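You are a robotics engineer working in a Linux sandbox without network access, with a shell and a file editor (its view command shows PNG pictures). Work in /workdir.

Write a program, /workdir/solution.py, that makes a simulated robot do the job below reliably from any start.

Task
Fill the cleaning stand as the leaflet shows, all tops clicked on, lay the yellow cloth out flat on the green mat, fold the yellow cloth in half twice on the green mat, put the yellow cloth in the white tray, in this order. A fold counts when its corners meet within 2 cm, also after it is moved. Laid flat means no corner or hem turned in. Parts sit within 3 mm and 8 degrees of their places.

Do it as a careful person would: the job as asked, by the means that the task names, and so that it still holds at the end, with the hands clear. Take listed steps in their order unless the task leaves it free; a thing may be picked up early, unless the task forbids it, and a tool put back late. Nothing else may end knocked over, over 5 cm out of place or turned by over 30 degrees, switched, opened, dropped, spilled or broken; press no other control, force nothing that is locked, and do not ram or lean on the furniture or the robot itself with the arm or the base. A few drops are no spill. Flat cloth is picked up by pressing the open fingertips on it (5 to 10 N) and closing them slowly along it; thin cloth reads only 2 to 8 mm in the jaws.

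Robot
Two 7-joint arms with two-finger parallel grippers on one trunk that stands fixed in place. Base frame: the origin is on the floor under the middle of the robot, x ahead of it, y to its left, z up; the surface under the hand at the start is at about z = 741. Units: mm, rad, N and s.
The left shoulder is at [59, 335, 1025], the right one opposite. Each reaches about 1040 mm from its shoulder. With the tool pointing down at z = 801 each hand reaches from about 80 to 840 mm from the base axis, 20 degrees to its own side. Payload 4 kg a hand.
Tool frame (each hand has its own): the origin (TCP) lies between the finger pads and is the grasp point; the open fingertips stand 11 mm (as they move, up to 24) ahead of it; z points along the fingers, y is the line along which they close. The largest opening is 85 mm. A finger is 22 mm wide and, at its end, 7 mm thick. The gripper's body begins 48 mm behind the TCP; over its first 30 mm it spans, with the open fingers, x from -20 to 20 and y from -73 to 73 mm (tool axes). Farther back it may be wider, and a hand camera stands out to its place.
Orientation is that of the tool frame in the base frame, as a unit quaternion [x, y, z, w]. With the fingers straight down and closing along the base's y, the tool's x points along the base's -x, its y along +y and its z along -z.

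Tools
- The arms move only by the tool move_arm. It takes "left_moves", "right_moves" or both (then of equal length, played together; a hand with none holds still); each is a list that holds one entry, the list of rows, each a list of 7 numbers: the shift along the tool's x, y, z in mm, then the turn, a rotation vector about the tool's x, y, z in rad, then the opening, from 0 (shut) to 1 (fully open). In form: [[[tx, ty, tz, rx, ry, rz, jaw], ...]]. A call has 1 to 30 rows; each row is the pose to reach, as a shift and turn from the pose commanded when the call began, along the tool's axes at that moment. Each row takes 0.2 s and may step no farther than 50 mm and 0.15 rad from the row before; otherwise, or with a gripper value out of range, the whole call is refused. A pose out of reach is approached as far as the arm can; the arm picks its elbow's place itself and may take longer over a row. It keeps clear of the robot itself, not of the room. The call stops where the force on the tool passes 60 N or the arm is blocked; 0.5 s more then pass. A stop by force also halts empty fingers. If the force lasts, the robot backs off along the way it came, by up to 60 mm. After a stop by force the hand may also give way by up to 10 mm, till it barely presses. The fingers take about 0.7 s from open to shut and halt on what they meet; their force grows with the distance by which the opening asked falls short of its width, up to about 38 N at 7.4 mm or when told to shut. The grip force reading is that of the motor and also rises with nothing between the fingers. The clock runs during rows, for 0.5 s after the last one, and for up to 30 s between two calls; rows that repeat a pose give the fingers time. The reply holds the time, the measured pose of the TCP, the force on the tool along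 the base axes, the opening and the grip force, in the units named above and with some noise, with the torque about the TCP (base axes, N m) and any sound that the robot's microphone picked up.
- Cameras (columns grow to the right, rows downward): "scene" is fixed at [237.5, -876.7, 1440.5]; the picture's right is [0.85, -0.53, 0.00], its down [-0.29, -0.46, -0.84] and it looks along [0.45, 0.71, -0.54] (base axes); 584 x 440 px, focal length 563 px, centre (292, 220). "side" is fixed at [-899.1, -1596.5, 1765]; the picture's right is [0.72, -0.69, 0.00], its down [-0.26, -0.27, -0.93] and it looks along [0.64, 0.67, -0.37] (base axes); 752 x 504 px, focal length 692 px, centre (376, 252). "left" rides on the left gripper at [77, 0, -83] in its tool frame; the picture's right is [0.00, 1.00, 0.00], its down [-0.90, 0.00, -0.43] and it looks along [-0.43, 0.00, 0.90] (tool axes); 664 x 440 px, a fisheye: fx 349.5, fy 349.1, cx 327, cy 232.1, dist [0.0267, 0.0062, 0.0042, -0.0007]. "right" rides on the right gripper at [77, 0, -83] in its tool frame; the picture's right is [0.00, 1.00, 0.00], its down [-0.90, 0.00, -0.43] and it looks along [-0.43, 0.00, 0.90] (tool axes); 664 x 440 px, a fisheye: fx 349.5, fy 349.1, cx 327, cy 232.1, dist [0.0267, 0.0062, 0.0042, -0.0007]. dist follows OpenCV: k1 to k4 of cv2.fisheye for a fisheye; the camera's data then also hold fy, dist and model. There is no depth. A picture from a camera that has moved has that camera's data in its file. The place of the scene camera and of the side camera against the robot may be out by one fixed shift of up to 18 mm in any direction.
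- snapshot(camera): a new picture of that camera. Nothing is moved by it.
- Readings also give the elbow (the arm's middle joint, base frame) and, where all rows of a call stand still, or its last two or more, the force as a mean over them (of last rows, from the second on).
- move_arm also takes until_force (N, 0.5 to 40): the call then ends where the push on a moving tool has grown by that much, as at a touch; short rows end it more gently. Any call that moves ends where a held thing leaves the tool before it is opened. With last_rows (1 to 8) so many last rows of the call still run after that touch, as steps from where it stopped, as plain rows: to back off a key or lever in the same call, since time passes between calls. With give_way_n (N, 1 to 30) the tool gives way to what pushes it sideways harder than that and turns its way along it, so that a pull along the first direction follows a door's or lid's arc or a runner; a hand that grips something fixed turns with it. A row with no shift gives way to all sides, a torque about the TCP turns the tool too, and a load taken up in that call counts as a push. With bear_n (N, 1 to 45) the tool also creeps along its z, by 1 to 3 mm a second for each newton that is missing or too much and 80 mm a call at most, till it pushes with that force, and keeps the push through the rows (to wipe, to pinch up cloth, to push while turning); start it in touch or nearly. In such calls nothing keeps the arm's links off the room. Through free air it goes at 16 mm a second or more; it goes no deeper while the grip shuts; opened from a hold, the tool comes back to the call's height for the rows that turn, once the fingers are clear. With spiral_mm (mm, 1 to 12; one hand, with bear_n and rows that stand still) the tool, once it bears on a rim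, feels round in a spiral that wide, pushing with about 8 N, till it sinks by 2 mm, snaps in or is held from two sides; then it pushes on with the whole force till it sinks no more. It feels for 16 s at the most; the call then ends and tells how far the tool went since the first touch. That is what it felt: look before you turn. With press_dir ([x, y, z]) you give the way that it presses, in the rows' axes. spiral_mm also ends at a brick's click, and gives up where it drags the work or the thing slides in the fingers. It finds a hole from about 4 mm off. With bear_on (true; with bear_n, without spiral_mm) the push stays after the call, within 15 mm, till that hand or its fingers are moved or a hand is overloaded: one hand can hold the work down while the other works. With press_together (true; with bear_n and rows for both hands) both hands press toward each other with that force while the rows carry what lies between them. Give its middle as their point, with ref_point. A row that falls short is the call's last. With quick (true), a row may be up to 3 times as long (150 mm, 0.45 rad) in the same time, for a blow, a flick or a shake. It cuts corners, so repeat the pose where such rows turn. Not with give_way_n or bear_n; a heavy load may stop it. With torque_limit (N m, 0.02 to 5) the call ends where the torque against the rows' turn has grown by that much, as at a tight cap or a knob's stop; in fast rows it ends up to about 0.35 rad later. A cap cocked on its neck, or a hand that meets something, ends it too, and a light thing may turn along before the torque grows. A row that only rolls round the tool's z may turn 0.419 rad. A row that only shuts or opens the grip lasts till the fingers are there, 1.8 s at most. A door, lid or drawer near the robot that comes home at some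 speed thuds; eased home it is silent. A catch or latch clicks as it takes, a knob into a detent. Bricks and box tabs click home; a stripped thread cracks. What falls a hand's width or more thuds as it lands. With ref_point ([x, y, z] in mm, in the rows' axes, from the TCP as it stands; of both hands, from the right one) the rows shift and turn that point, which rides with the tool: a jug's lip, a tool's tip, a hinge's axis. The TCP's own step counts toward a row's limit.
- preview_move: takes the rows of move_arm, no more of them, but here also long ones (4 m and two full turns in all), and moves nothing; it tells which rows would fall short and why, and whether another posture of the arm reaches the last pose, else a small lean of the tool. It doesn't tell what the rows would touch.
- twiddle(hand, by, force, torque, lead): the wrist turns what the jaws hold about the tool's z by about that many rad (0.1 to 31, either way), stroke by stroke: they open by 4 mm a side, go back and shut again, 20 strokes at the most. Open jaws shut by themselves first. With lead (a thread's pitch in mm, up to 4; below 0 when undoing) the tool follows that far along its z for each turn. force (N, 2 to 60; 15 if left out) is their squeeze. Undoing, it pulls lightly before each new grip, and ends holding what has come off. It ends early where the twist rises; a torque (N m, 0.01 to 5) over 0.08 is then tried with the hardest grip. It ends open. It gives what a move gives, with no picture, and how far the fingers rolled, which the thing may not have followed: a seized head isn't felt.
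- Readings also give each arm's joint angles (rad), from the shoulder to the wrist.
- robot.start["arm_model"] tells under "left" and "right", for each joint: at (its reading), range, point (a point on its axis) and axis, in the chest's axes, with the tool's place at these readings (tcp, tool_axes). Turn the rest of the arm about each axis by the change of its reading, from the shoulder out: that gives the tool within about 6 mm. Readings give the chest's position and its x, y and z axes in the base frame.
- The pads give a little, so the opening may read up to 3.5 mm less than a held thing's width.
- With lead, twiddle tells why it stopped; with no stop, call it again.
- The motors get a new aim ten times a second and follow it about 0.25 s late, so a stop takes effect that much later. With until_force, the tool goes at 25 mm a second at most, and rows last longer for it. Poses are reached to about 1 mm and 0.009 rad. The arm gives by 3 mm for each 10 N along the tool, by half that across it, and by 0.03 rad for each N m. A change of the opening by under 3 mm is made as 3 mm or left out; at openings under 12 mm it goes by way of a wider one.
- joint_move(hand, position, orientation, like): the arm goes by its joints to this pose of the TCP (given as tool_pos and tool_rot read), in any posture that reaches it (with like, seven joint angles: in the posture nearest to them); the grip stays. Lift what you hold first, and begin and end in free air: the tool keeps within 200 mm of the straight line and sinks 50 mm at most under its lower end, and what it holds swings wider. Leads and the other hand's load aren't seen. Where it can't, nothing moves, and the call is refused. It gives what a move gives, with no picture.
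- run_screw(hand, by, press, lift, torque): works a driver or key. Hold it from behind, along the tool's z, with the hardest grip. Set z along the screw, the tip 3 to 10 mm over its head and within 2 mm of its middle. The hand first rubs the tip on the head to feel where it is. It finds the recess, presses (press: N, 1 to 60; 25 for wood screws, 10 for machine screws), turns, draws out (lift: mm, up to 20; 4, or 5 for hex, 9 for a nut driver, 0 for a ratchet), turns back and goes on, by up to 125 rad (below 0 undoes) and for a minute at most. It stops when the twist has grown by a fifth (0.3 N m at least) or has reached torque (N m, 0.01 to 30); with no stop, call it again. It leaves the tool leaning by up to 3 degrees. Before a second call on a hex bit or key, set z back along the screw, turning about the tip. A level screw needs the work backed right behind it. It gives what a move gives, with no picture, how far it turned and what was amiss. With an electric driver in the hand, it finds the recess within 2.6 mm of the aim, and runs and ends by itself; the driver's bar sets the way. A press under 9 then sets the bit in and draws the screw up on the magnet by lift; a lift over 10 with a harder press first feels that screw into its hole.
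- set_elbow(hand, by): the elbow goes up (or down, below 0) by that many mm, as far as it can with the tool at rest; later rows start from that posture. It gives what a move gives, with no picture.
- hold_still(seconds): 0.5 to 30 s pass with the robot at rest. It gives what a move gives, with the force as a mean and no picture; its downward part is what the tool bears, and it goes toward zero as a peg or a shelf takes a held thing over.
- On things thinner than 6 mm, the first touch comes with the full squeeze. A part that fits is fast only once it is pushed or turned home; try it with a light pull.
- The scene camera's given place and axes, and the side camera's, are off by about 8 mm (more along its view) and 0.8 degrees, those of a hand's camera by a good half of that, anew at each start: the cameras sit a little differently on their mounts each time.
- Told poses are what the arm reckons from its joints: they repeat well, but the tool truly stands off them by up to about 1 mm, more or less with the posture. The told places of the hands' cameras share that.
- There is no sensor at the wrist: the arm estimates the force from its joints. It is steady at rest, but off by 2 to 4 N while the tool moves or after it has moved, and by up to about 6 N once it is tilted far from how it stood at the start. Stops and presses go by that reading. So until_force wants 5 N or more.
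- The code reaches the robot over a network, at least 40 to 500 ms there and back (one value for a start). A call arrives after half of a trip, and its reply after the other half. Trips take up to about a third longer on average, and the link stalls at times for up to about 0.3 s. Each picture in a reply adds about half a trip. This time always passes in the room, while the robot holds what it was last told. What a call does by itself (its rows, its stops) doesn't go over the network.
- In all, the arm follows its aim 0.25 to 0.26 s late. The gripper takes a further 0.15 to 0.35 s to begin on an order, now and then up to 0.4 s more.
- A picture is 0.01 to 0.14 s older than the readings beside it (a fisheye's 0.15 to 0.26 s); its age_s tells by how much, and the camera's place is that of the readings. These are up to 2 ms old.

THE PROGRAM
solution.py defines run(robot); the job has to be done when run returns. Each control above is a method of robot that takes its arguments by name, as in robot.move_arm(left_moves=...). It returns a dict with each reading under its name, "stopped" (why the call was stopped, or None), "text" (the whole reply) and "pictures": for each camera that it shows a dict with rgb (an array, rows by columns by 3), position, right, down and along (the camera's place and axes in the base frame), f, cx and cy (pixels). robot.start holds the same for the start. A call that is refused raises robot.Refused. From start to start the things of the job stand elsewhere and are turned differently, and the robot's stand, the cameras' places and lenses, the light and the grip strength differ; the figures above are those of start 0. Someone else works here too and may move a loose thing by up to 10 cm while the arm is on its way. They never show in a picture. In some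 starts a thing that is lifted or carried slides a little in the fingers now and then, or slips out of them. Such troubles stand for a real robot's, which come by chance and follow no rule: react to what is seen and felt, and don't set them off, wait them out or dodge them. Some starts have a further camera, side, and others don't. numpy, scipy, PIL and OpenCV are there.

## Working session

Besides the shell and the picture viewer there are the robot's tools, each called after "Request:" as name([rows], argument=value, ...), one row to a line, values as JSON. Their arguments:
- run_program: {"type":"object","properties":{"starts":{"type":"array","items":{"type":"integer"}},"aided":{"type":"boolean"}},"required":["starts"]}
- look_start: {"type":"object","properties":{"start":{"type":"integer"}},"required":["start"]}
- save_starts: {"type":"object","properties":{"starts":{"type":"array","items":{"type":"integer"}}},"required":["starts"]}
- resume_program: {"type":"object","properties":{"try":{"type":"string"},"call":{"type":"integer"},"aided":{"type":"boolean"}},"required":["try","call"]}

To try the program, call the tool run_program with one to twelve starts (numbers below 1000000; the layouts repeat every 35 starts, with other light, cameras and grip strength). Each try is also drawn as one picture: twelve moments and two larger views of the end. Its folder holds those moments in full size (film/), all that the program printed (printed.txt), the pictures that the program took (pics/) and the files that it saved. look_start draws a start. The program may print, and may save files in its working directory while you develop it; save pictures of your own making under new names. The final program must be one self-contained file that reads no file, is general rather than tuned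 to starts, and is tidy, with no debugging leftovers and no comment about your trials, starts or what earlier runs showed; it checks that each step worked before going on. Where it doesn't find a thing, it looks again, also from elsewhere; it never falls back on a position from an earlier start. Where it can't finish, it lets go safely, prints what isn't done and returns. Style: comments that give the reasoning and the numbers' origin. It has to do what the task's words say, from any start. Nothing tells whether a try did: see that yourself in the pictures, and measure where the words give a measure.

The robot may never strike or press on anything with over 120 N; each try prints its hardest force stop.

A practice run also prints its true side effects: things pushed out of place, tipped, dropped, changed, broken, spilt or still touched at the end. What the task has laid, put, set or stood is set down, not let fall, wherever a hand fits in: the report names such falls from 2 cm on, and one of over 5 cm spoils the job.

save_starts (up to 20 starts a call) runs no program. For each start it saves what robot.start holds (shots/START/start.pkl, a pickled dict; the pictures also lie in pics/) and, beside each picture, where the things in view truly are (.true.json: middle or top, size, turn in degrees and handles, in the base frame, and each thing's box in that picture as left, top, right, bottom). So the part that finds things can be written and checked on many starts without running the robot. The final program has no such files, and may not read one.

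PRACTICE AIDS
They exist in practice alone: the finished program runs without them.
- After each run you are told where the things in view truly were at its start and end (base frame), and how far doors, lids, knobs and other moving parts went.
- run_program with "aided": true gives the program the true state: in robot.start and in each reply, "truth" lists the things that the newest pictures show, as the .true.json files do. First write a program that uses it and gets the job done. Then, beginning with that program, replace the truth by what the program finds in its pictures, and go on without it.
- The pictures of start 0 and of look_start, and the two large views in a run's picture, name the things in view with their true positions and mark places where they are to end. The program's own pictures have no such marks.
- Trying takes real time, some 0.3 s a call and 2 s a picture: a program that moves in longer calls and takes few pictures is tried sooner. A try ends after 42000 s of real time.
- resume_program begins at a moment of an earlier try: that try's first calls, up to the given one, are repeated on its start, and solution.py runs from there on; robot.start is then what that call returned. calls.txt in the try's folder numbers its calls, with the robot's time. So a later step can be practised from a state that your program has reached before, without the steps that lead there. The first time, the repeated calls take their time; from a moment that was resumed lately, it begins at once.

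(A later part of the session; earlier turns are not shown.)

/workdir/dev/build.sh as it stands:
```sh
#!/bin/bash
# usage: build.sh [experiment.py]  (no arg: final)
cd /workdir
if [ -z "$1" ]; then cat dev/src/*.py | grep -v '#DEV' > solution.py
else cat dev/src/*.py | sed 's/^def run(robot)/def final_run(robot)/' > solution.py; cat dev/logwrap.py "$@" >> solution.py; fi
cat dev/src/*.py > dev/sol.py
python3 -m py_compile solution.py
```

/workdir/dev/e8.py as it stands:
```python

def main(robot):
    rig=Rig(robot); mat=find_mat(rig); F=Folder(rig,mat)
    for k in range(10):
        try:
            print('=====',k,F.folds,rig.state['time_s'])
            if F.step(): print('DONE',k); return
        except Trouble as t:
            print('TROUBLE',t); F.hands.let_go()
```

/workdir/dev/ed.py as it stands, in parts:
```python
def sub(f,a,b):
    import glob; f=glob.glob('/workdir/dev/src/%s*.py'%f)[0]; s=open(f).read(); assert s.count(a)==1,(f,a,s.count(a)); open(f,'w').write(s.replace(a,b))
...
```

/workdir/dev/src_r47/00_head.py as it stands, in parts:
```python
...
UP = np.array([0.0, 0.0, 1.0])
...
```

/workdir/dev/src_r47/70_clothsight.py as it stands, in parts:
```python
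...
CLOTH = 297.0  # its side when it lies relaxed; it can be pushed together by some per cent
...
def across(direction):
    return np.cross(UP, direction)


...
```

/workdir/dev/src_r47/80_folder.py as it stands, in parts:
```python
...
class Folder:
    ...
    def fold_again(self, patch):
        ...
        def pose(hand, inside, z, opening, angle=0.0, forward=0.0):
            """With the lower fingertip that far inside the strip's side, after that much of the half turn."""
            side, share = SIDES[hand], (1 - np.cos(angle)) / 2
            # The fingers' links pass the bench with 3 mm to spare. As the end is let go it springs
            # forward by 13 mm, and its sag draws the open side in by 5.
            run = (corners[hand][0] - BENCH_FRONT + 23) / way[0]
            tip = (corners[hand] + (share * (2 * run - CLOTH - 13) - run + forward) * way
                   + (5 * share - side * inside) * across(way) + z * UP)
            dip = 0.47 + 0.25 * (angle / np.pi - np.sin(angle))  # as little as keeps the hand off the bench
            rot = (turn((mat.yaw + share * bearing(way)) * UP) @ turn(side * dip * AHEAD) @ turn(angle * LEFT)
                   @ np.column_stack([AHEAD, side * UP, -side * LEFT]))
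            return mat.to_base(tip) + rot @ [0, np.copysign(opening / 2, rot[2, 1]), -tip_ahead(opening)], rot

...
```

```bash
cd /workdir && cat dev/src/00_head.py dev/src/20_arm.py dev/src/90_main.py
```

```text
"""Fill the cleaning stand, then spread, fold and put away the yellow cloth."""
import contextlib
import itertools

import cv2
import numpy as np
from scipy import ndimage
from scipy.optimize import least_squares
from scipy.spatial.transform import Rotation

HANDS = ("left", "right")
UP = np.array([0.0, 0.0, 1.0])
FULL_OPENING = 85.0


class Trouble(Exception):
    """A step did not go as planned; whoever catches this looks again and retries."""


# ---------------------------------------------------------------- geometry

def norm(v):
    return float(np.linalg.norm(v))


def unit(v):
    v = np.asarray(v, float)
    return v / np.maximum(np.linalg.norm(v, axis=-1, keepdims=True), 1e-9)


def wrap(angle):
    return (angle + np.pi) % (2 * np.pi) - np.pi


def heading(angle):
    return np.array([np.cos(angle), np.sin(angle), 0.0])


def bearing(v):
    return float(np.arctan2(v[1], v[0]))


def at_height(p, z):
    return np.array([p[0], p[1], z], float)


def turn(rotvec):
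    return cv2.Rodrigues(np.asarray(rotvec, float))[0]


def rotvec_of(rot):
    return Rotation.from_matrix(rot).as_rotvec()


def swing(a, b):
    """Rotation vector of the shortest turn that takes unit vector a to b."""
    axis = np.cross(a, b)
    return unit(axis) * np.arctan2(norm(axis), np.dot(a, b))


def tool_rot(yaw, lean=(0.0, 0.0, 0.0)):
    """Fingers down with the camera's side toward `yaw`, then tipped so that the
    fingers point toward the level vector `lean` by its length in rad."""
    x = heading(yaw)
    return turn(np.cross(lean, UP)) @ np.column_stack([x, np.cross(x, UP), -UP])


def pitched(yaw, pitch):
    """The tool tipped about the line along which it closes; above 0 the camera rises."""
    return tool_rot(yaw, pitch * heading(yaw))


def yaw_and_lean(rot):
    """The inverse of tool_rot."""
    tip = swing(-UP, rot[:, 2])
    return bearing(turn(-tip) @ rot[:, 0]), np.cross(UP, tip)


# ---------------------------------------------------------------- arms

class Arm:
    """Kinematics of one arm, from robot.start["arm_model"]."""

    def __init__(self, start, hand):
        model = start["arm_model"][hand]
        origin, axes = np.array(start["chest position"]), np.array(start["chest axes"])
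        self.zero = np.array(model["at"])
        self.limits = np.array(model["range"])
        self.points = origin + np.array(model["point"]) @ axes
        self.axes = unit(np.array(model["axis"]) @ axes)
        self.tcp = origin + np.array(model["tcp"]) @ axes
        self.tool = Rotation.from_matrix((np.array(model["tool_axes"]) @ axes).T).as_matrix()
        self.shoulder, elbow, wrist = self.points[[1, 3, 5]]
        self.span = norm(elbow - self.shoulder) + norm(wrist - elbow)
        self.hand_length = norm(self.tcp - wrist)

    def forward(self, joints):
        """TCP, tool axes, and a point on and the direction of every joint's axis."""
        rot, shift, points, axes = np.eye(3), np.zeros(3), [], []
        for point, axis, angle in zip(self.points, self.axes, joints - self.zero):
            points.append(rot @ point + shift)
            axes.append(rot @ axis)
            step = turn(axis * angle)
            shift, rot = shift + rot @ (point - step @ point), rot @ step
        return rot @ self.tcp + shift, rot @ self.tool, np.array(points), np.array(axes)

    def follow(self, joints, pos, rot, elbow_y=None, rounds=3):
        """Joint angles at a nearby pose, by least joint motion as the robot picks them;
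        with elbow_y, the one posture that has the elbow at that y."""
        for _ in range(rounds):
            tcp, tool, points, axes = self.forward(joints)
            jacobian = np.vstack([np.cross(axes, tcp - points).T / 1000, axes.T])
            error = np.r_[(pos - tcp) / 1000, cv2.Rodrigues(rot @ tool.T)[0].ravel()]
            if elbow_y is not None:
                sway = np.cross(axes, points[3] - points)[:, 1] * (np.arange(7) < 3) / 1000
                jacobian = np.vstack([jacobian, sway])
                error = np.r_[error, np.clip(elbow_y - points[3, 1], -20, 20) / 1000]
            damped = jacobian @ jacobian.T + 1e-5 * np.eye(len(error))
            step = jacobian.T @ np.linalg.solve(damped, error)
            joints = joints + step * min(1.0, 0.5 / max(np.abs(step).max(), 1e-9))
        return joints

    def posture(self, pos, rot, elbow_y):
        """Joint angles for any pose, elbow up: followed from a plain posture with the fingers down."""
        joints = np.array([0.0, 0.6, 0.0, 1.3, 0.0, 1.24, 0.0])
        plain = self.forward(joints)[:2]
        for share in np.linspace(0, 1, 20):
            joints = self.follow(joints, *self.between(plain, (pos, rot), share), elbow_y)
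        return joints

    def give(self, joints, force):
        """How far a force on the TCP bends the arm. These joint stiffnesses (N mm per rad)
        match the stated 3 mm for 10 N, and show that it bends outward as well as up."""
        tcp, _, points, axes = self.forward(joints)
        levers = np.cross(axes, tcp - points)
        return levers.T @ (levers @ force / np.repeat([1.8e6, 5e5], [4, 3]))

    def wrist(self, pos, rot):
        return pos - self.hand_length * rot[:, 2]

    def spare_reach(self, pos, rot):
        """How much farther from the shoulder the wrist could be."""
        return self.span - norm(self.wrist(pos, rot) - self.shoulder)

    def within_reach(self, pos, rot):
        """The position, drawn in toward the shoulder at the same height if it is too far."""
        pos = np.array(pos, float)
        for _ in range(4):
            pos += heading(self.outward(self.wrist(pos, rot))) * min(self.spare_reach(pos, rot) - 20, 0)
        return pos

    def outward(self, pos):
        return bearing(pos - self.shoulder)

    def between(self, start, end, share):
        """The pose that share of the way from one pose to another. The wrist's stop lies
        where the camera faces the shoulder, so a large turn goes round the other way."""
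        numbers = []
        for pos, rot in (start, end):
            yaw, lean = yaw_and_lean(rot)
            numbers.append(np.r_[pos, self.outward(pos) + wrap(yaw - self.outward(pos)), lean])
        change = numbers[1] - numbers[0]
        if abs(wrap(change[3])) < 0.6:
            change[3] = wrap(change[3])
        mixed = numbers[0] + share * change
        return mixed[:3], tool_rot(mixed[3], mixed[4:])


class Rig:
    """The robot, moved by poses in the base frame."""

    def __init__(self, robot):
        self.robot = robot
        self.state = robot.start
        self.arms = {hand: Arm(robot.start, hand) for hand in HANDS}
        self.jaws = {hand: FULL_OPENING for hand in HANDS}
        self.mounts = {hand: np.zeros(7) for hand in HANDS}
        self.clicks = 0
        self.wall_y = 400.0  # beside the left elbow; on the safe side until the mat is found

    def pos(self, hand):
        return np.array(self.state[hand + "_tool_pos"], float)

    def rot(self, hand):
        return Rotation.from_quat(self.state[hand + "_tool_rot"]).as_matrix()

    def pose(self, hand):
        return self.pos(hand), self.rot(hand)

    def joints(self, hand):
        return np.array(self.state[hand + "_joint angles"], float)

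    def opening(self, hand):
        return self.state[hand + "_opening"]

    def force(self, hand):
        return np.array(self.state[hand + "_contact_force"], float)

    def look(self, hand):
        picture = self.robot.snapshot(camera=hand)["pictures"][hand]
        return View(picture, hand, self.pose(hand), self.opening(hand), self.mounts[hand])

    def steps(self, routes, stride):
        """Cut routes (hand: list of poses, played together) into rows of at most
        `stride` mm and 0.13 rad, which leaves room under the limit of 0.15 rad."""
        rows = {hand: [] for hand in routes}
        here = {hand: self.pose(hand) for hand in routes}
        for leg in zip(*routes.values()):
            count = 1
            for hand, goal in zip(routes, leg):
                probe = [self.arms[hand].between(here[hand], goal, s)[1] for s in np.linspace(0, 1, 5)]
                angle = 4 * max(norm(rotvec_of(a.T @ b)) for a, b in zip(probe, probe[1:]))
                count = max(count, int(np.ceil(max(norm(goal[0] - here[hand][0]) / stride, angle / 0.13))))
            for hand, goal in zip(routes, leg):
                rows[hand] += [self.arms[hand].between(here[hand], goal, (k + 1) / count) for k in range(count)]
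                here[hand] = goal
        return rows

    def row_to(self, hand, pos, rot):
        """The shift and turn, in the tool's axes, from where the hand is to that pose."""
        return (pos - self.pos(hand)) @ self.rot(hand), rotvec_of(self.rot(hand).T @ rot)

    def send(self, rows, **options):
        """One move_arm call; rows are (shift, turn, opening in mm) in the tool's axes."""
        moves = {hand + "_moves": [[[*map(float, shift), *map(float, spin), float(np.clip(jaw / FULL_OPENING, 0, 1))]
                                    for shift, spin, jaw in own]] for hand, own in rows.items()}
        try:
            self.state = self.robot.move_arm(**moves, **options)
        except self.robot.Refused as refusal:
            raise Trouble(f"a move was refused: {refusal}") from None
        for hand, own in rows.items():
            self.jaws[hand] = own[-1][2]
        self.clicks += any(word in str(self.state.get("heard")) for word in ("snap", "click"))
        return self.state["stopped"]

    def play(self, routes, stride=45.0, jaw=None, **options):
        """Run routes; returns why the robot stopped early, or None. Two resting rows end
        them, because pictures lag the readings and the arm takes that long to settle."""
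        poses = {hand: own + own[-1:] * 2 for hand, own in self.steps(routes, stride).items()}
        if not self.spares_wall(poses.get("left", [])):
            raise Trouble("the left elbow would come too near the wall")
        while any(poses.values()):
            rows = {hand: [(*self.row_to(hand, *pose), self.jaws[hand] if jaw is None else jaw) for pose in own[:30]]
                    for hand, own in poses.items()}
            # A rotation vector flips over at half a turn, so a call ends before that.
            count = min(next((k for k, row in enumerate(own) if norm(row[1]) > 2.9), len(own))
                        for own in rows.values())
            stopped = self.send({hand: own[:max(count, 1)] for hand, own in rows.items()}, **options)
            if stopped:
                return stopped
            poses = {hand: own[max(count, 1):] for hand, own in poses.items()}
        return None

    def travel(self, routes, within=3.0, **options):
        """Run routes through free air, and make sure that the hands arrive."""
        for _ in range(3):
            if stopped := self.play(routes, **options):
                raise Trouble(stopped)
            routes = {hand: own[-1:] for hand, own in routes.items()}
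            miss = max(norm(self.pos(hand) - own[0][0]) for hand, own in routes.items())
            if miss < within:
                return
        if miss > max(within, 3):
            raise Trouble(f"a hand stays {miss:.0f} mm short of its aim")

    def go(self, hand, pos, rot=None, **options):
        self.travel({hand: [(np.asarray(pos, float), self.rot(hand) if rot is None else rot)]}, **options)

    def feel(self, hand, pos, rot=None, force=6.0, stride=4.0):
        """Move slowly until the push has grown by `force`; tells whether it did."""
        goal = (np.asarray(pos, float), self.rot(hand) if rot is None else rot)
        return bool(self.play({hand: [goal]}, stride, until_force=force))

    def fingers(self, hands, openings, **options):
        """Stand still and step the fingers through openings (mm), one a row."""
        still = np.zeros(3)
        return self.send({hand: [(still, still, jaw) for jaw in openings] for hand in hands}, **options)

    def press(self, hand, force, floor):
        """Push down harder and harder, till there is a click, that force is reached or the
        TCP has sunk to the height `floor`; then ease off. The arm is a spring, so the aim
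        goes on against the way that it bends or has strayed, which keeps the push straight."""
        clicks, start, jaw = self.clicks, self.pos(hand), self.jaws[hand]
        sunk = still = np.zeros(3)
        for _ in range(14):
            missing = force - self.force(hand)[2]
            if self.clicks > clicks or missing < 2 or self.pos(hand)[2] < floor:
                break
            bend = self.arms[hand].give(self.joints(hand), min(2 * missing, 16) * UP)
            step = -(bend + at_height(self.pos(hand) - start, 0)) @ self.rot(hand)
            stopped = self.send({hand: [(step * share, still, jaw) for share in (0.5, 1, 1, 1)]})
            sunk = still if stopped else sunk + step  # a stop takes the aim back by itself
            print('press', self.pos(hand) - UP * floor, self.force(hand), self.state.get('heard'), self.opening(hand), (stopped or '')[:70]) #DEV
            if stopped:
                break
        self.send({hand: [(-sunk * share, still, jaw) for share in (0.25, 0.5, 0.75, 1, 1)]})

    def sound_posture(self, hand, pos, rot):
        """Joint angles with the elbow between shoulder and wrist, and well off the wall."""
        arm = self.arms[hand]
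        midway = (arm.shoulder[1] + arm.wrist(pos, rot)[1]) / 2
        return arm.posture(pos, rot, np.clip(self.wall_y - 250, midway - 130, midway - 20))

    def can_work_at(self, hand, pos, rot):
        """Whether a pose is in reach, off the joints' stops, and with the wrist not so
        straight that small moves would swing the arm about."""
        arm = self.arms[hand]
        if arm.spare_reach(pos, rot) < 10 or abs(wrap(yaw_and_lean(rot)[0] - arm.outward(pos))) > 2.6:
            return False
        joints = self.sound_posture(hand, pos, rot)
        inside = (joints > arm.limits[:, 0] + 0.2) & (joints < arm.limits[:, 1] - [0.2, 0.2, 0.2, 0.15, 0.5, 0.08, 0.2])
        return inside.all() and joints[5] > 0.35 and norm(arm.forward(joints)[0] - pos) < 2

    def swing_to(self, hand, pos, rot, halvings=2):
        """Go by the joints, high in the air, into a sound posture; rows let the elbow drift.
        Where the robot finds no way, it goes in shorter stages."""
        like = self.sound_posture(hand, self.arms[hand].within_reach(pos, rot), rot)
        pos, rot = self.arms[hand].forward(like)[:2]
        try:
            self.state = self.robot.joint_move(hand=hand, position=pos.tolist(), like=like.tolist(),
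                                               orientation=Rotation.from_matrix(rot).as_quat().tolist())
        except self.robot.Refused:
            if halvings == 0:
                return self.go(hand, pos, rot, within=10)
            self.swing_to(hand, *self.arms[hand].between(self.pose(hand), (pos, rot), 0.5), halvings - 1)
            return self.swing_to(hand, pos, rot, halvings - 1)
        if self.state["stopped"]:
            raise Trouble(self.state["stopped"])
        self.fingers([hand], [self.jaws[hand]])  # time to settle

    def look_at(self, hand, target, distance, rot, slant=0.2):
        """A picture with the target that far away, in the part clear of the fingers;
        a slant of 0.48 would put it in the middle."""
        self.jaws[hand] = FULL_OPENING
        self.swing_to(hand, target - rot @ (distance * unit([-slant, 0, 1]) + HAND_CAMERA), rot)
        return self.look(hand)

    def spares_wall(self, poses, margin=0.0):
        """Whether the left elbow would stay off the wall through these rows."""
        arm, joints = self.arms["left"], self.joints("left")
        limit = max(self.wall_y - 95 - margin, arm.forward(joints)[2][3, 1] + 5)  # the elbow's shell is 65 mm thick
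        for pos, rot in poses:
            joints = arm.follow(joints, pos, rot)
            if arm.forward(joints)[2][3, 1] > limit:
                return False
        return True


# ---------------------------------------------------------------- the whole job

def find_mat(rig):
    """Find the mat, and calibrate both hand cameras on it from several sides."""
    bench_z = 741.0  # as given; the fit finds the true height
    park(rig, "right")
    mat = rough_mat([rig.look_at("left", np.array([600, 0, bench_z]), 420, pitched(-0.6, 0.3))], bench_z)
    views = []
    for hand, side in (("left", 1), ("right", -1)):
        for distance, yaw, lean in ((370, -2.2, 0.2), (290, -1.2, 0.35), (390, 0, 0.1), (250, 0, 0.4), (330, 1.2, 0.1)):
            target = mat.centre + [-40, 50 * side, 0]
            out = rig.arms[hand].outward(target)
            views.append(rig.look_at(hand, target, distance, tool_rot(out + side * yaw, lean * heading(out))))
            mat = rough_mat(views, bench_z) if len(views) > 2 else mat
        park(rig, hand)
    mat, rig.mounts = calibrate(views, mat)
    rig.wall_y = min(mat.to_base([x, WALL, 0])[1] for x in (-450, -150))
    # The left hand does the fine work: close views of one edge pin its camera down at that range.
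    edge = mat.to_base([-mat.half, 0, 0])
    for yaw in (2.0, 0.0, -2.0):
        rig.swing_to("left", edge + 170 * UP, tool_rot(rig.arms["left"].outward(edge) + yaw))
        rig.go("left", edge + 65 * UP)
        views.append(rig.look("left"))
        rig.go("left", edge + 170 * UP, within=10)
    mat, rig.mounts = calibrate(views, mat)
    print('mat', mat.centre, np.degrees(mat.yaw), mat.half * 2, *[m * [1, 1, 1, 57, 57, 57, 100] for m in rig.mounts.values()], np.median(abs(calibrate.fit.fun))); SAVE(mat, rig.mounts) #DEV
    return mat
```

```bash
cd /workdir && cat dev/src/70_clothsight.py; cat dev/cs.py; cat dev/d.sh; cat dev/ed.py; cat dev/res.sh
```

```text
# ---------------------------------------------------------------- seeing the cloth

CLOTH = 297.0  # its side when it lies relaxed; it can be pushed together by some per cent
TRAY, TRAY_RIM = 212.0, 23.0  # the side of the tray's rim, and its height over the mat


def yellowness(view):
    """From -1 to 1, and 0 half way across the cloth's edge."""
    red, green_part, blue = cv2.split(cv2.GaussianBlur(view.colour, (0, 0), 0.7))
    return np.clip(4 * ((np.minimum(red, green_part) - blue) / (green_part + 0.03) - 0.31), -1, 1)


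def across(direction):
    return np.cross(UP, direction)


def square_radius(points, middle, yaw):
    """Half the side of the least square with that middle and yaw that holds the points."""
    return np.abs(((points - middle) @ turn(yaw * UP))[..., :2]).max()


def line_through(points):
    """The best straight line: a point, its direction from first to last, and the worst miss."""
    middle = points.mean(axis=0)
    direction = np.linalg.svd(points - middle, full_matrices=False)[2][0]
    direction *= np.sign(direction @ (points[-1] - points[0]))
    return middle, direction, np.abs((points - middle) @ across(direction)).max()


def hanging_tip(views, mat, top, depth=130):
    """The lowest 30 mm of the cloth that hangs from `top`, as those points (mat's axes) within
    `depth` of it along y that every view shows yellow, or all but one in which a finger hides them."""
    points = at_height(top, 0) + np.mgrid[-130:131:3, -depth:depth + 1:3, 50:int(top[2]) - 130:2].reshape(3, -1).T
    hidden = np.zeros(len(points))
    for view in views:
        pixels = np.rint(view.project(mat.to_base(points))).astype(int)
        inside = view.inside(pixels)
        columns, rows = pixels[inside].T
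        fingers = view.own_fingers()
        yellow = ndimage.binary_dilation(yellowness(view) > -0.25, iterations=2)  # edge on, the tip is very thin
        cloth = np.any([fingers, *blobs(yellow | fingers, 2000)], axis=0)
        hidden = hidden[inside] + fingers[rows, columns]
        keep = cloth[rows, columns] & (hidden < len(views) / 2)
        points, hidden = points[inside][keep], hidden[keep]
    if len(points) < 30:
        raise Trouble("the cloth does not hang from the hand")
    lowest = points[np.argmin(points[:, 2] + 10 * hidden)]
    return points[(np.abs(points - lowest) <= [40, 40, 30]).all(axis=1)]


def search_tray(views, mat):
    """The middle of the tray and the yaw of its sides (mat's axes), from its rim: a thin bright square."""
    pitch = 1.5
    x, y = np.meshgrid(np.arange(-100, 520, pitch), np.arange(-600, -30, pitch))
    grid = np.dstack([x, y, np.full_like(x, TRAY_RIM)])
    ridges = [cv2.morphologyEx(np.log(view.value + 0.05), cv2.MORPH_TOPHAT, disc(3)) for view in views]
    ridge = seen_from_above(views, [np.minimum(own / 0.08, 1) for own in ridges],
                            [view.own_fingers() for view in views], mat.to_base(grid))
    best = (0.0, None, None)
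    for yaw in np.arange(-np.pi / 4, np.pi / 4, 0.02):
        corners = 110 + ring(TRAY / np.sqrt(2) / pitch, 4) @ turn(UP * (yaw + np.pi / 4)).T
        square = cv2.polylines(np.zeros((221, 221), np.float32), [np.rint(corners[:, :2]).astype(np.int32)], True, 1.0)
        match = cv2.filter2D(ridge, -1, square / square.sum(), borderType=cv2.BORDER_CONSTANT)
        if match.max() > best[0]:
            best = (match.max(), at_height(grid.reshape(-1, 3)[np.argmax(match)], 0), yaw)
    print('tray', best, mat.to_base(best[1]), np.degrees(best[2] + mat.yaw)) #DEV
    if best[0] < 0.4:
        raise Trouble("the white tray is not in view")
    return best[1:]


class Corner:
    """Where two stretches of an outline meet; both run away from there in steps of 1 mm."""

    def __init__(self, stretches):
        (a, first, bend_a), (b, second, bend_b) = (line_through(own[8:48]) for own in stretches)
        self.edges, self.inward = (first, second), unit(first + second)
        self.angle = wrap(bearing(second) - bearing(first))
        self.point = a + first * ((b - a) @ across(second)) / min(first @ across(second), -0.3)
        self.tip = stretches[0][0]
        # Below 1 for a corner of the cloth that lies open: square, sharp, and with straight edges.
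        self.flaw = max(abs(self.angle - np.pi / 2) / 0.3, norm(self.point - self.tip) / 6, bend_a / 3, bend_b / 3)


class Patch:
    """The cloth as one view from above shows it, in the mat's axes."""

    def __init__(self, view, mat):
        x, y = np.meshgrid(np.arange(BENCH_FRONT - 60, 460), np.arange(-680, BENCH_LEFT))
        self.view, self.mat, self.grid = view, mat, np.dstack([x, y, np.zeros_like(x)])
        yellow, known = self.yellow_in(view)
        if not (found := blobs(yellow, 4000)):
            raise Trouble("the yellow cloth is not in view")
        self.mask = ndimage.binary_fill_holes(found[0])
        self.whole = known[ndimage.binary_dilation(self.mask, iterations=3)].all()
        self.points = self.grid[self.mask]
        self.area, self.middle = len(self.points), self.points.mean(axis=0)
        # The outline runs anticlockwise in even steps of 1 mm.
        rim = ndimage.gaussian_filter1d(outline(self.mask)[::-1], 1.0, axis=0, mode="wrap") + self.grid[0, 0, :2]
        walked = np.cumsum(np.linalg.norm(rim - np.roll(rim, 1, axis=0), axis=1))
        steps = np.arange(walked[-1])
        self.outline = np.column_stack([*(np.interp(steps, walked, axis) for axis in rim.T), 0 * steps])
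        self.corners = sorted(map(self.corner_at, self.bends()), key=lambda corner: corner.flaw)

    def yellow_in(self, view):
        """Which points of the grid are yellow in that view, and which it shows at all.
        The sheen on a ridge is pale, so thin slits are closed."""
        pixels = view.project(self.mat.to_base(self.grid + 1.5 * UP))
        known = view.inside(pixels) & (sample(view.own_fingers().astype(np.float32), pixels) < 0.5)
        yellow = known & (sample(yellowness(view), pixels) > 0)
        return cv2.morphologyEx(yellow.astype(np.uint8), cv2.MORPH_CLOSE, disc(4)) > 0, known

    def still_there(self, view, point, radius):
        """Whether a close view shows the outline round that point where it was, within some 10 mm."""
        yellow, known = self.yellow_in(view)
        known &= np.linalg.norm(self.grid - point, axis=2) < radius
        rim = self.mask & ~ndimage.binary_erosion(self.mask)
        print('still', np.sum(known & (yellow != self.mask)) / max(np.sum(known & rim), 1), np.sum(known & rim)) #DEV
        return np.sum(known & (yellow != self.mask)) <= 10 * np.sum(known & rim)

    def bends(self):
        """The steps at which the outline turns left sharply."""
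        ahead, behind = np.roll(self.outline, -12, axis=0) - self.outline, self.outline - np.roll(self.outline, 12, axis=0)
        turning = np.arctan2(np.cross(behind, ahead)[:, 2], np.sum(behind * ahead, axis=1))
        return np.flatnonzero((turning > 0.6) & (turning == ndimage.maximum_filter1d(turning, 31, mode="wrap")))

    def corner_at(self, step):
        reach = np.arange(min(int(CLOTH), len(self.outline) // 2))
        return Corner([self.outline[(step + way * reach) % len(self.outline)] for way in (1, -1)])

    def farthest(self, direction):
        """The corner, good or bad, that lies farthest that way."""
        return max(self.corners or [self.corner_at(np.argmax(self.outline @ direction))],
                   key=lambda corner: corner.tip @ direction)

    def farthest_from(self, point):
        return self.outline[np.argmax(np.linalg.norm(self.outline - point, axis=1))]

    def inward(self, point, radius=45):
        return unit(self.points[np.linalg.norm(self.points - point, axis=1) < radius].mean(axis=0) - point)

    def next_corner(self, held):
        """Of the corners on the robot's side, the outermost as seen from the held one at the left.
        No cloth lies beyond the line between the two, where it would stay draped over it."""
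        far = [corner for corner in self.corners if norm(corner.tip - at_height(held, 0)) > 130]
        return min(far or [self.farthest(-LEFT)], key=lambda corner: bearing(across(corner.tip - held)))

    def creases(self):
        """The area of narrow shadows well inside the outline; smooth cloth has none."""
        light = sample(np.log(self.view.value + 0.05), self.view.project(self.mat.to_base(self.grid)))
        shadow = cv2.morphologyEx(cv2.GaussianBlur(light, (0, 0), 1.5), cv2.MORPH_BLACKHAT, disc(7))
        return np.sum((shadow > 0.08) & (ndimage.distance_transform_edt(self.mask) > 20))

    def is_flat(self):
        """Four true corners and the full size: no corner or hem is turned in."""
        return (max(corner.flaw for corner in self.four_corners()) < 1
                and self.side_lengths().min() > 0.96 * CLOTH and self.area > 0.95 * CLOTH ** 2)

    def is_rectangle(self, length, width, less=10, more=14):
        """Whether it fills a rectangle of about that size. Edges that miss each other by
        20 mm in a fold add 10 mm to the length, and the fold's bulge adds about 4 more."""
        _, _, *size = self.box()
        excess = np.array(size) - [length, width]
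        print('rectangle?', excess, self.area / np.prod(size), self.creases()) #DEV
        return -less < excess.min() and excess.max() < more and self.area > 0.88 * np.prod(size)

    def box(self):
        """The least rectangle round the cloth: its middle, the direction of the axis that
        points most nearly at the robot, and its length that way and across."""
        (x, y), _, degrees = cv2.minAreaRect(self.outline[:, :2].astype(np.float32))
        way = -heading(wrap(4 * np.radians(degrees)) / 4)
        return np.array([x, y, 0.0]), way, np.ptp(self.outline @ way), np.ptp(self.outline @ across(way))

    def four_corners(self):
        """Of a roughly rectangular cloth, anticlockwise from the near left one."""
        way = self.box()[1]
        return [self.farthest(heading(bearing(way) + (k - 0.5) * np.pi / 2)) for k in range(4)]

    def side_lengths(self):
        """The near, right, far and left side."""
        points = np.array([corner.point for corner in self.four_corners()])
        return np.linalg.norm(np.roll(points, -1, axis=0) - points, axis=1)

import sys,glob,re
# cs.py RUN : one-line story of the cloth stage
for d in sorted(glob.glob('/workdir/runs/%03d_start*'%int(sys.argv[1])),key=lambda d:int(d.split('start')[1])):
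    o=[]
    for l in open(d+'/debug.txt'):
        m=re.match(r'\[(\d+)\|p(\d+)\] (.*)',l)
        if not m:
            if 'Error' in l or 'Trouble:' in l: o.append('EXC '+l.strip()[-60:])
            continue
        p,t=int(m[2])-1,m[3].replace('np.float64',''); w=t.split()
        if w[0]=='=====': o.append('|')
        elif w[0]=='patch': o.append('%s#%d'%(w[2][1:] if w[2][0]=='0' else w[2],p))
        elif w[0]=='shut': o.append(w[1][0]+w[-1])
        elif w[0]=='pinched': o.append('P'+'/'.join(re.findall(r"', ([\d.]+),",t)))
        elif w[0]=='edge': o.append('E'+w[3])
        elif w[0]=='DEPTH': o.append('d'+w[1])
        elif w[0]=='overhang': o.append('oh%.0f'%float(w[1]))
        elif w[0] in('FLAT','DONE'): o.append(w[0])
        elif w[0]=='TROUBLE': o.append('!('+t[8:][-38:]+')')
    print(d.split('start')[1]+':',' '.join(o))
#!/bin/bash
for d in /workdir/runs/$(printf %03d $1)_start${2:-*}; do echo "## ${d##*_start}"; grep -v "^ \|true mat\|Traceback\|\] mat " $d/debug.txt | grep "${3:-.}" | sed 's/array//g; s/np.float64//g; s/  */ /g; s/\.\([],]\)/\1/g' | cut -c1-${4:-170}; done
def sub(f,a,b):
    import glob; f=glob.glob('/workdir/dev/src/%s*.py'%f)[0]; s=open(f).read(); assert s.count(a)==1,(f,a,s.count(a)); open(f,'w').write(s.replace(a,b))
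def cut(f,a,b,new):
    import glob; f=glob.glob('/workdir/dev/src/%s*.py'%f)[0]; s=open(f).read(); i=s.index(a); j=s.index(b,i) if b else len(s); open(f,'w').write(s[:i]+new+s[j:])
#!/bin/bash
# res.sh RUN:START exp.py : build with that run's calibration embedded
cd /workdir; python3 - "$1" > dev/_res.py <<'P'
import sys,pickle; sys.path.insert(0,'dev')
from pics import *
t=sys.argv[1]; s=log(t)[0][2]; m,mo=pickle.load(open(rundir(t)+'/cal.pkl','rb'))
print('''
def setup(robot):
    robot.start=dict(robot.start); robot.start['arm_model']=%r; robot.log[0][2]['arm_model']=robot.start['arm_model']
    rig=Rig(robot); mat=Mat(*%r); rig.mounts={h:np.array(v) for h,v in %r.items()}
    rig.wall_y = min(mat.to_base([x, WALL, 0])[1] for x in (-450, -150)); SAVE(mat,rig.mounts)
    for h in HANDS: rig.jaws[h]=0 if rig.opening(h)<12 else rig.opening(h)
    return rig,mat
'''%(s['arm_model'],m.tolist(),{h:v.tolist() for h,v in mo.items()}))
P
dev/build.sh dev/_res.py "${@:2}"
```

```bash
cd /workdir && python3 - <<'P'
import sys; sys.path.insert(0,'dev')
from ed import *
sub('80','''As the end is let go it springs
            # forward by 13 mm, and its sag draws the open side in by 5.
''','''As the end is let go it springs forward by 13 mm.
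''')
sub('80','''            tip = (corners[hand] + (share * (2 * run - CLOTH - 13) - run + forward) * way
                   + (5 * share - side * inside) * across(way) + z * UP)''','''            tip = (corners[hand] + (share * (2 * run - CLOTH - 13) - run + forward) * way
                   - side * inside * across(way) + z * UP)''')
s=open('dev/cs.py').read()
s=s.replace("""elif w[0]=='edge': o.append('E'+w[3])""","""elif w[0]=='edge': o.append('E'+w[2])
        elif w[0]=='faces': o.append('F'+'/'.join(re.findall(r"\\(([\\d.]+), array",t)))
        elif w[0]=='overhangs': o.append('oh'+'/'.join('%.0f'%float(x) for x in re.findall(r"-?[\\d.]+",t)))
        elif w[0]=='rectangle?': o.append('R('+','.join('%.0f'%float(x) if abs(float(x))>1.01 else x[:4] for x in re.findall(r"-?[\\d.]+",t))+')')
        elif w[0]=='in': o.append('in%.0f'%float(w[2]))""")
open('dev/cs.py','w').write(s)
P
sed -i 's/range(10)/range(12)/' dev/e8.py; dev/build.sh dev/e8.py && python3 dev/cs.py 47
```

```text
0: .99#2 P2.4/2.8 .72#8 | 1.02#11 FLAT P2.4/2.4 | .50#17 oh25/27 R(10,3,0.98,0) F2.4/2.4 | .26#24 R(1,12,0.96,0) E3.2 | .25#32 R(3,3,0.97,0) in-20 DONE
```

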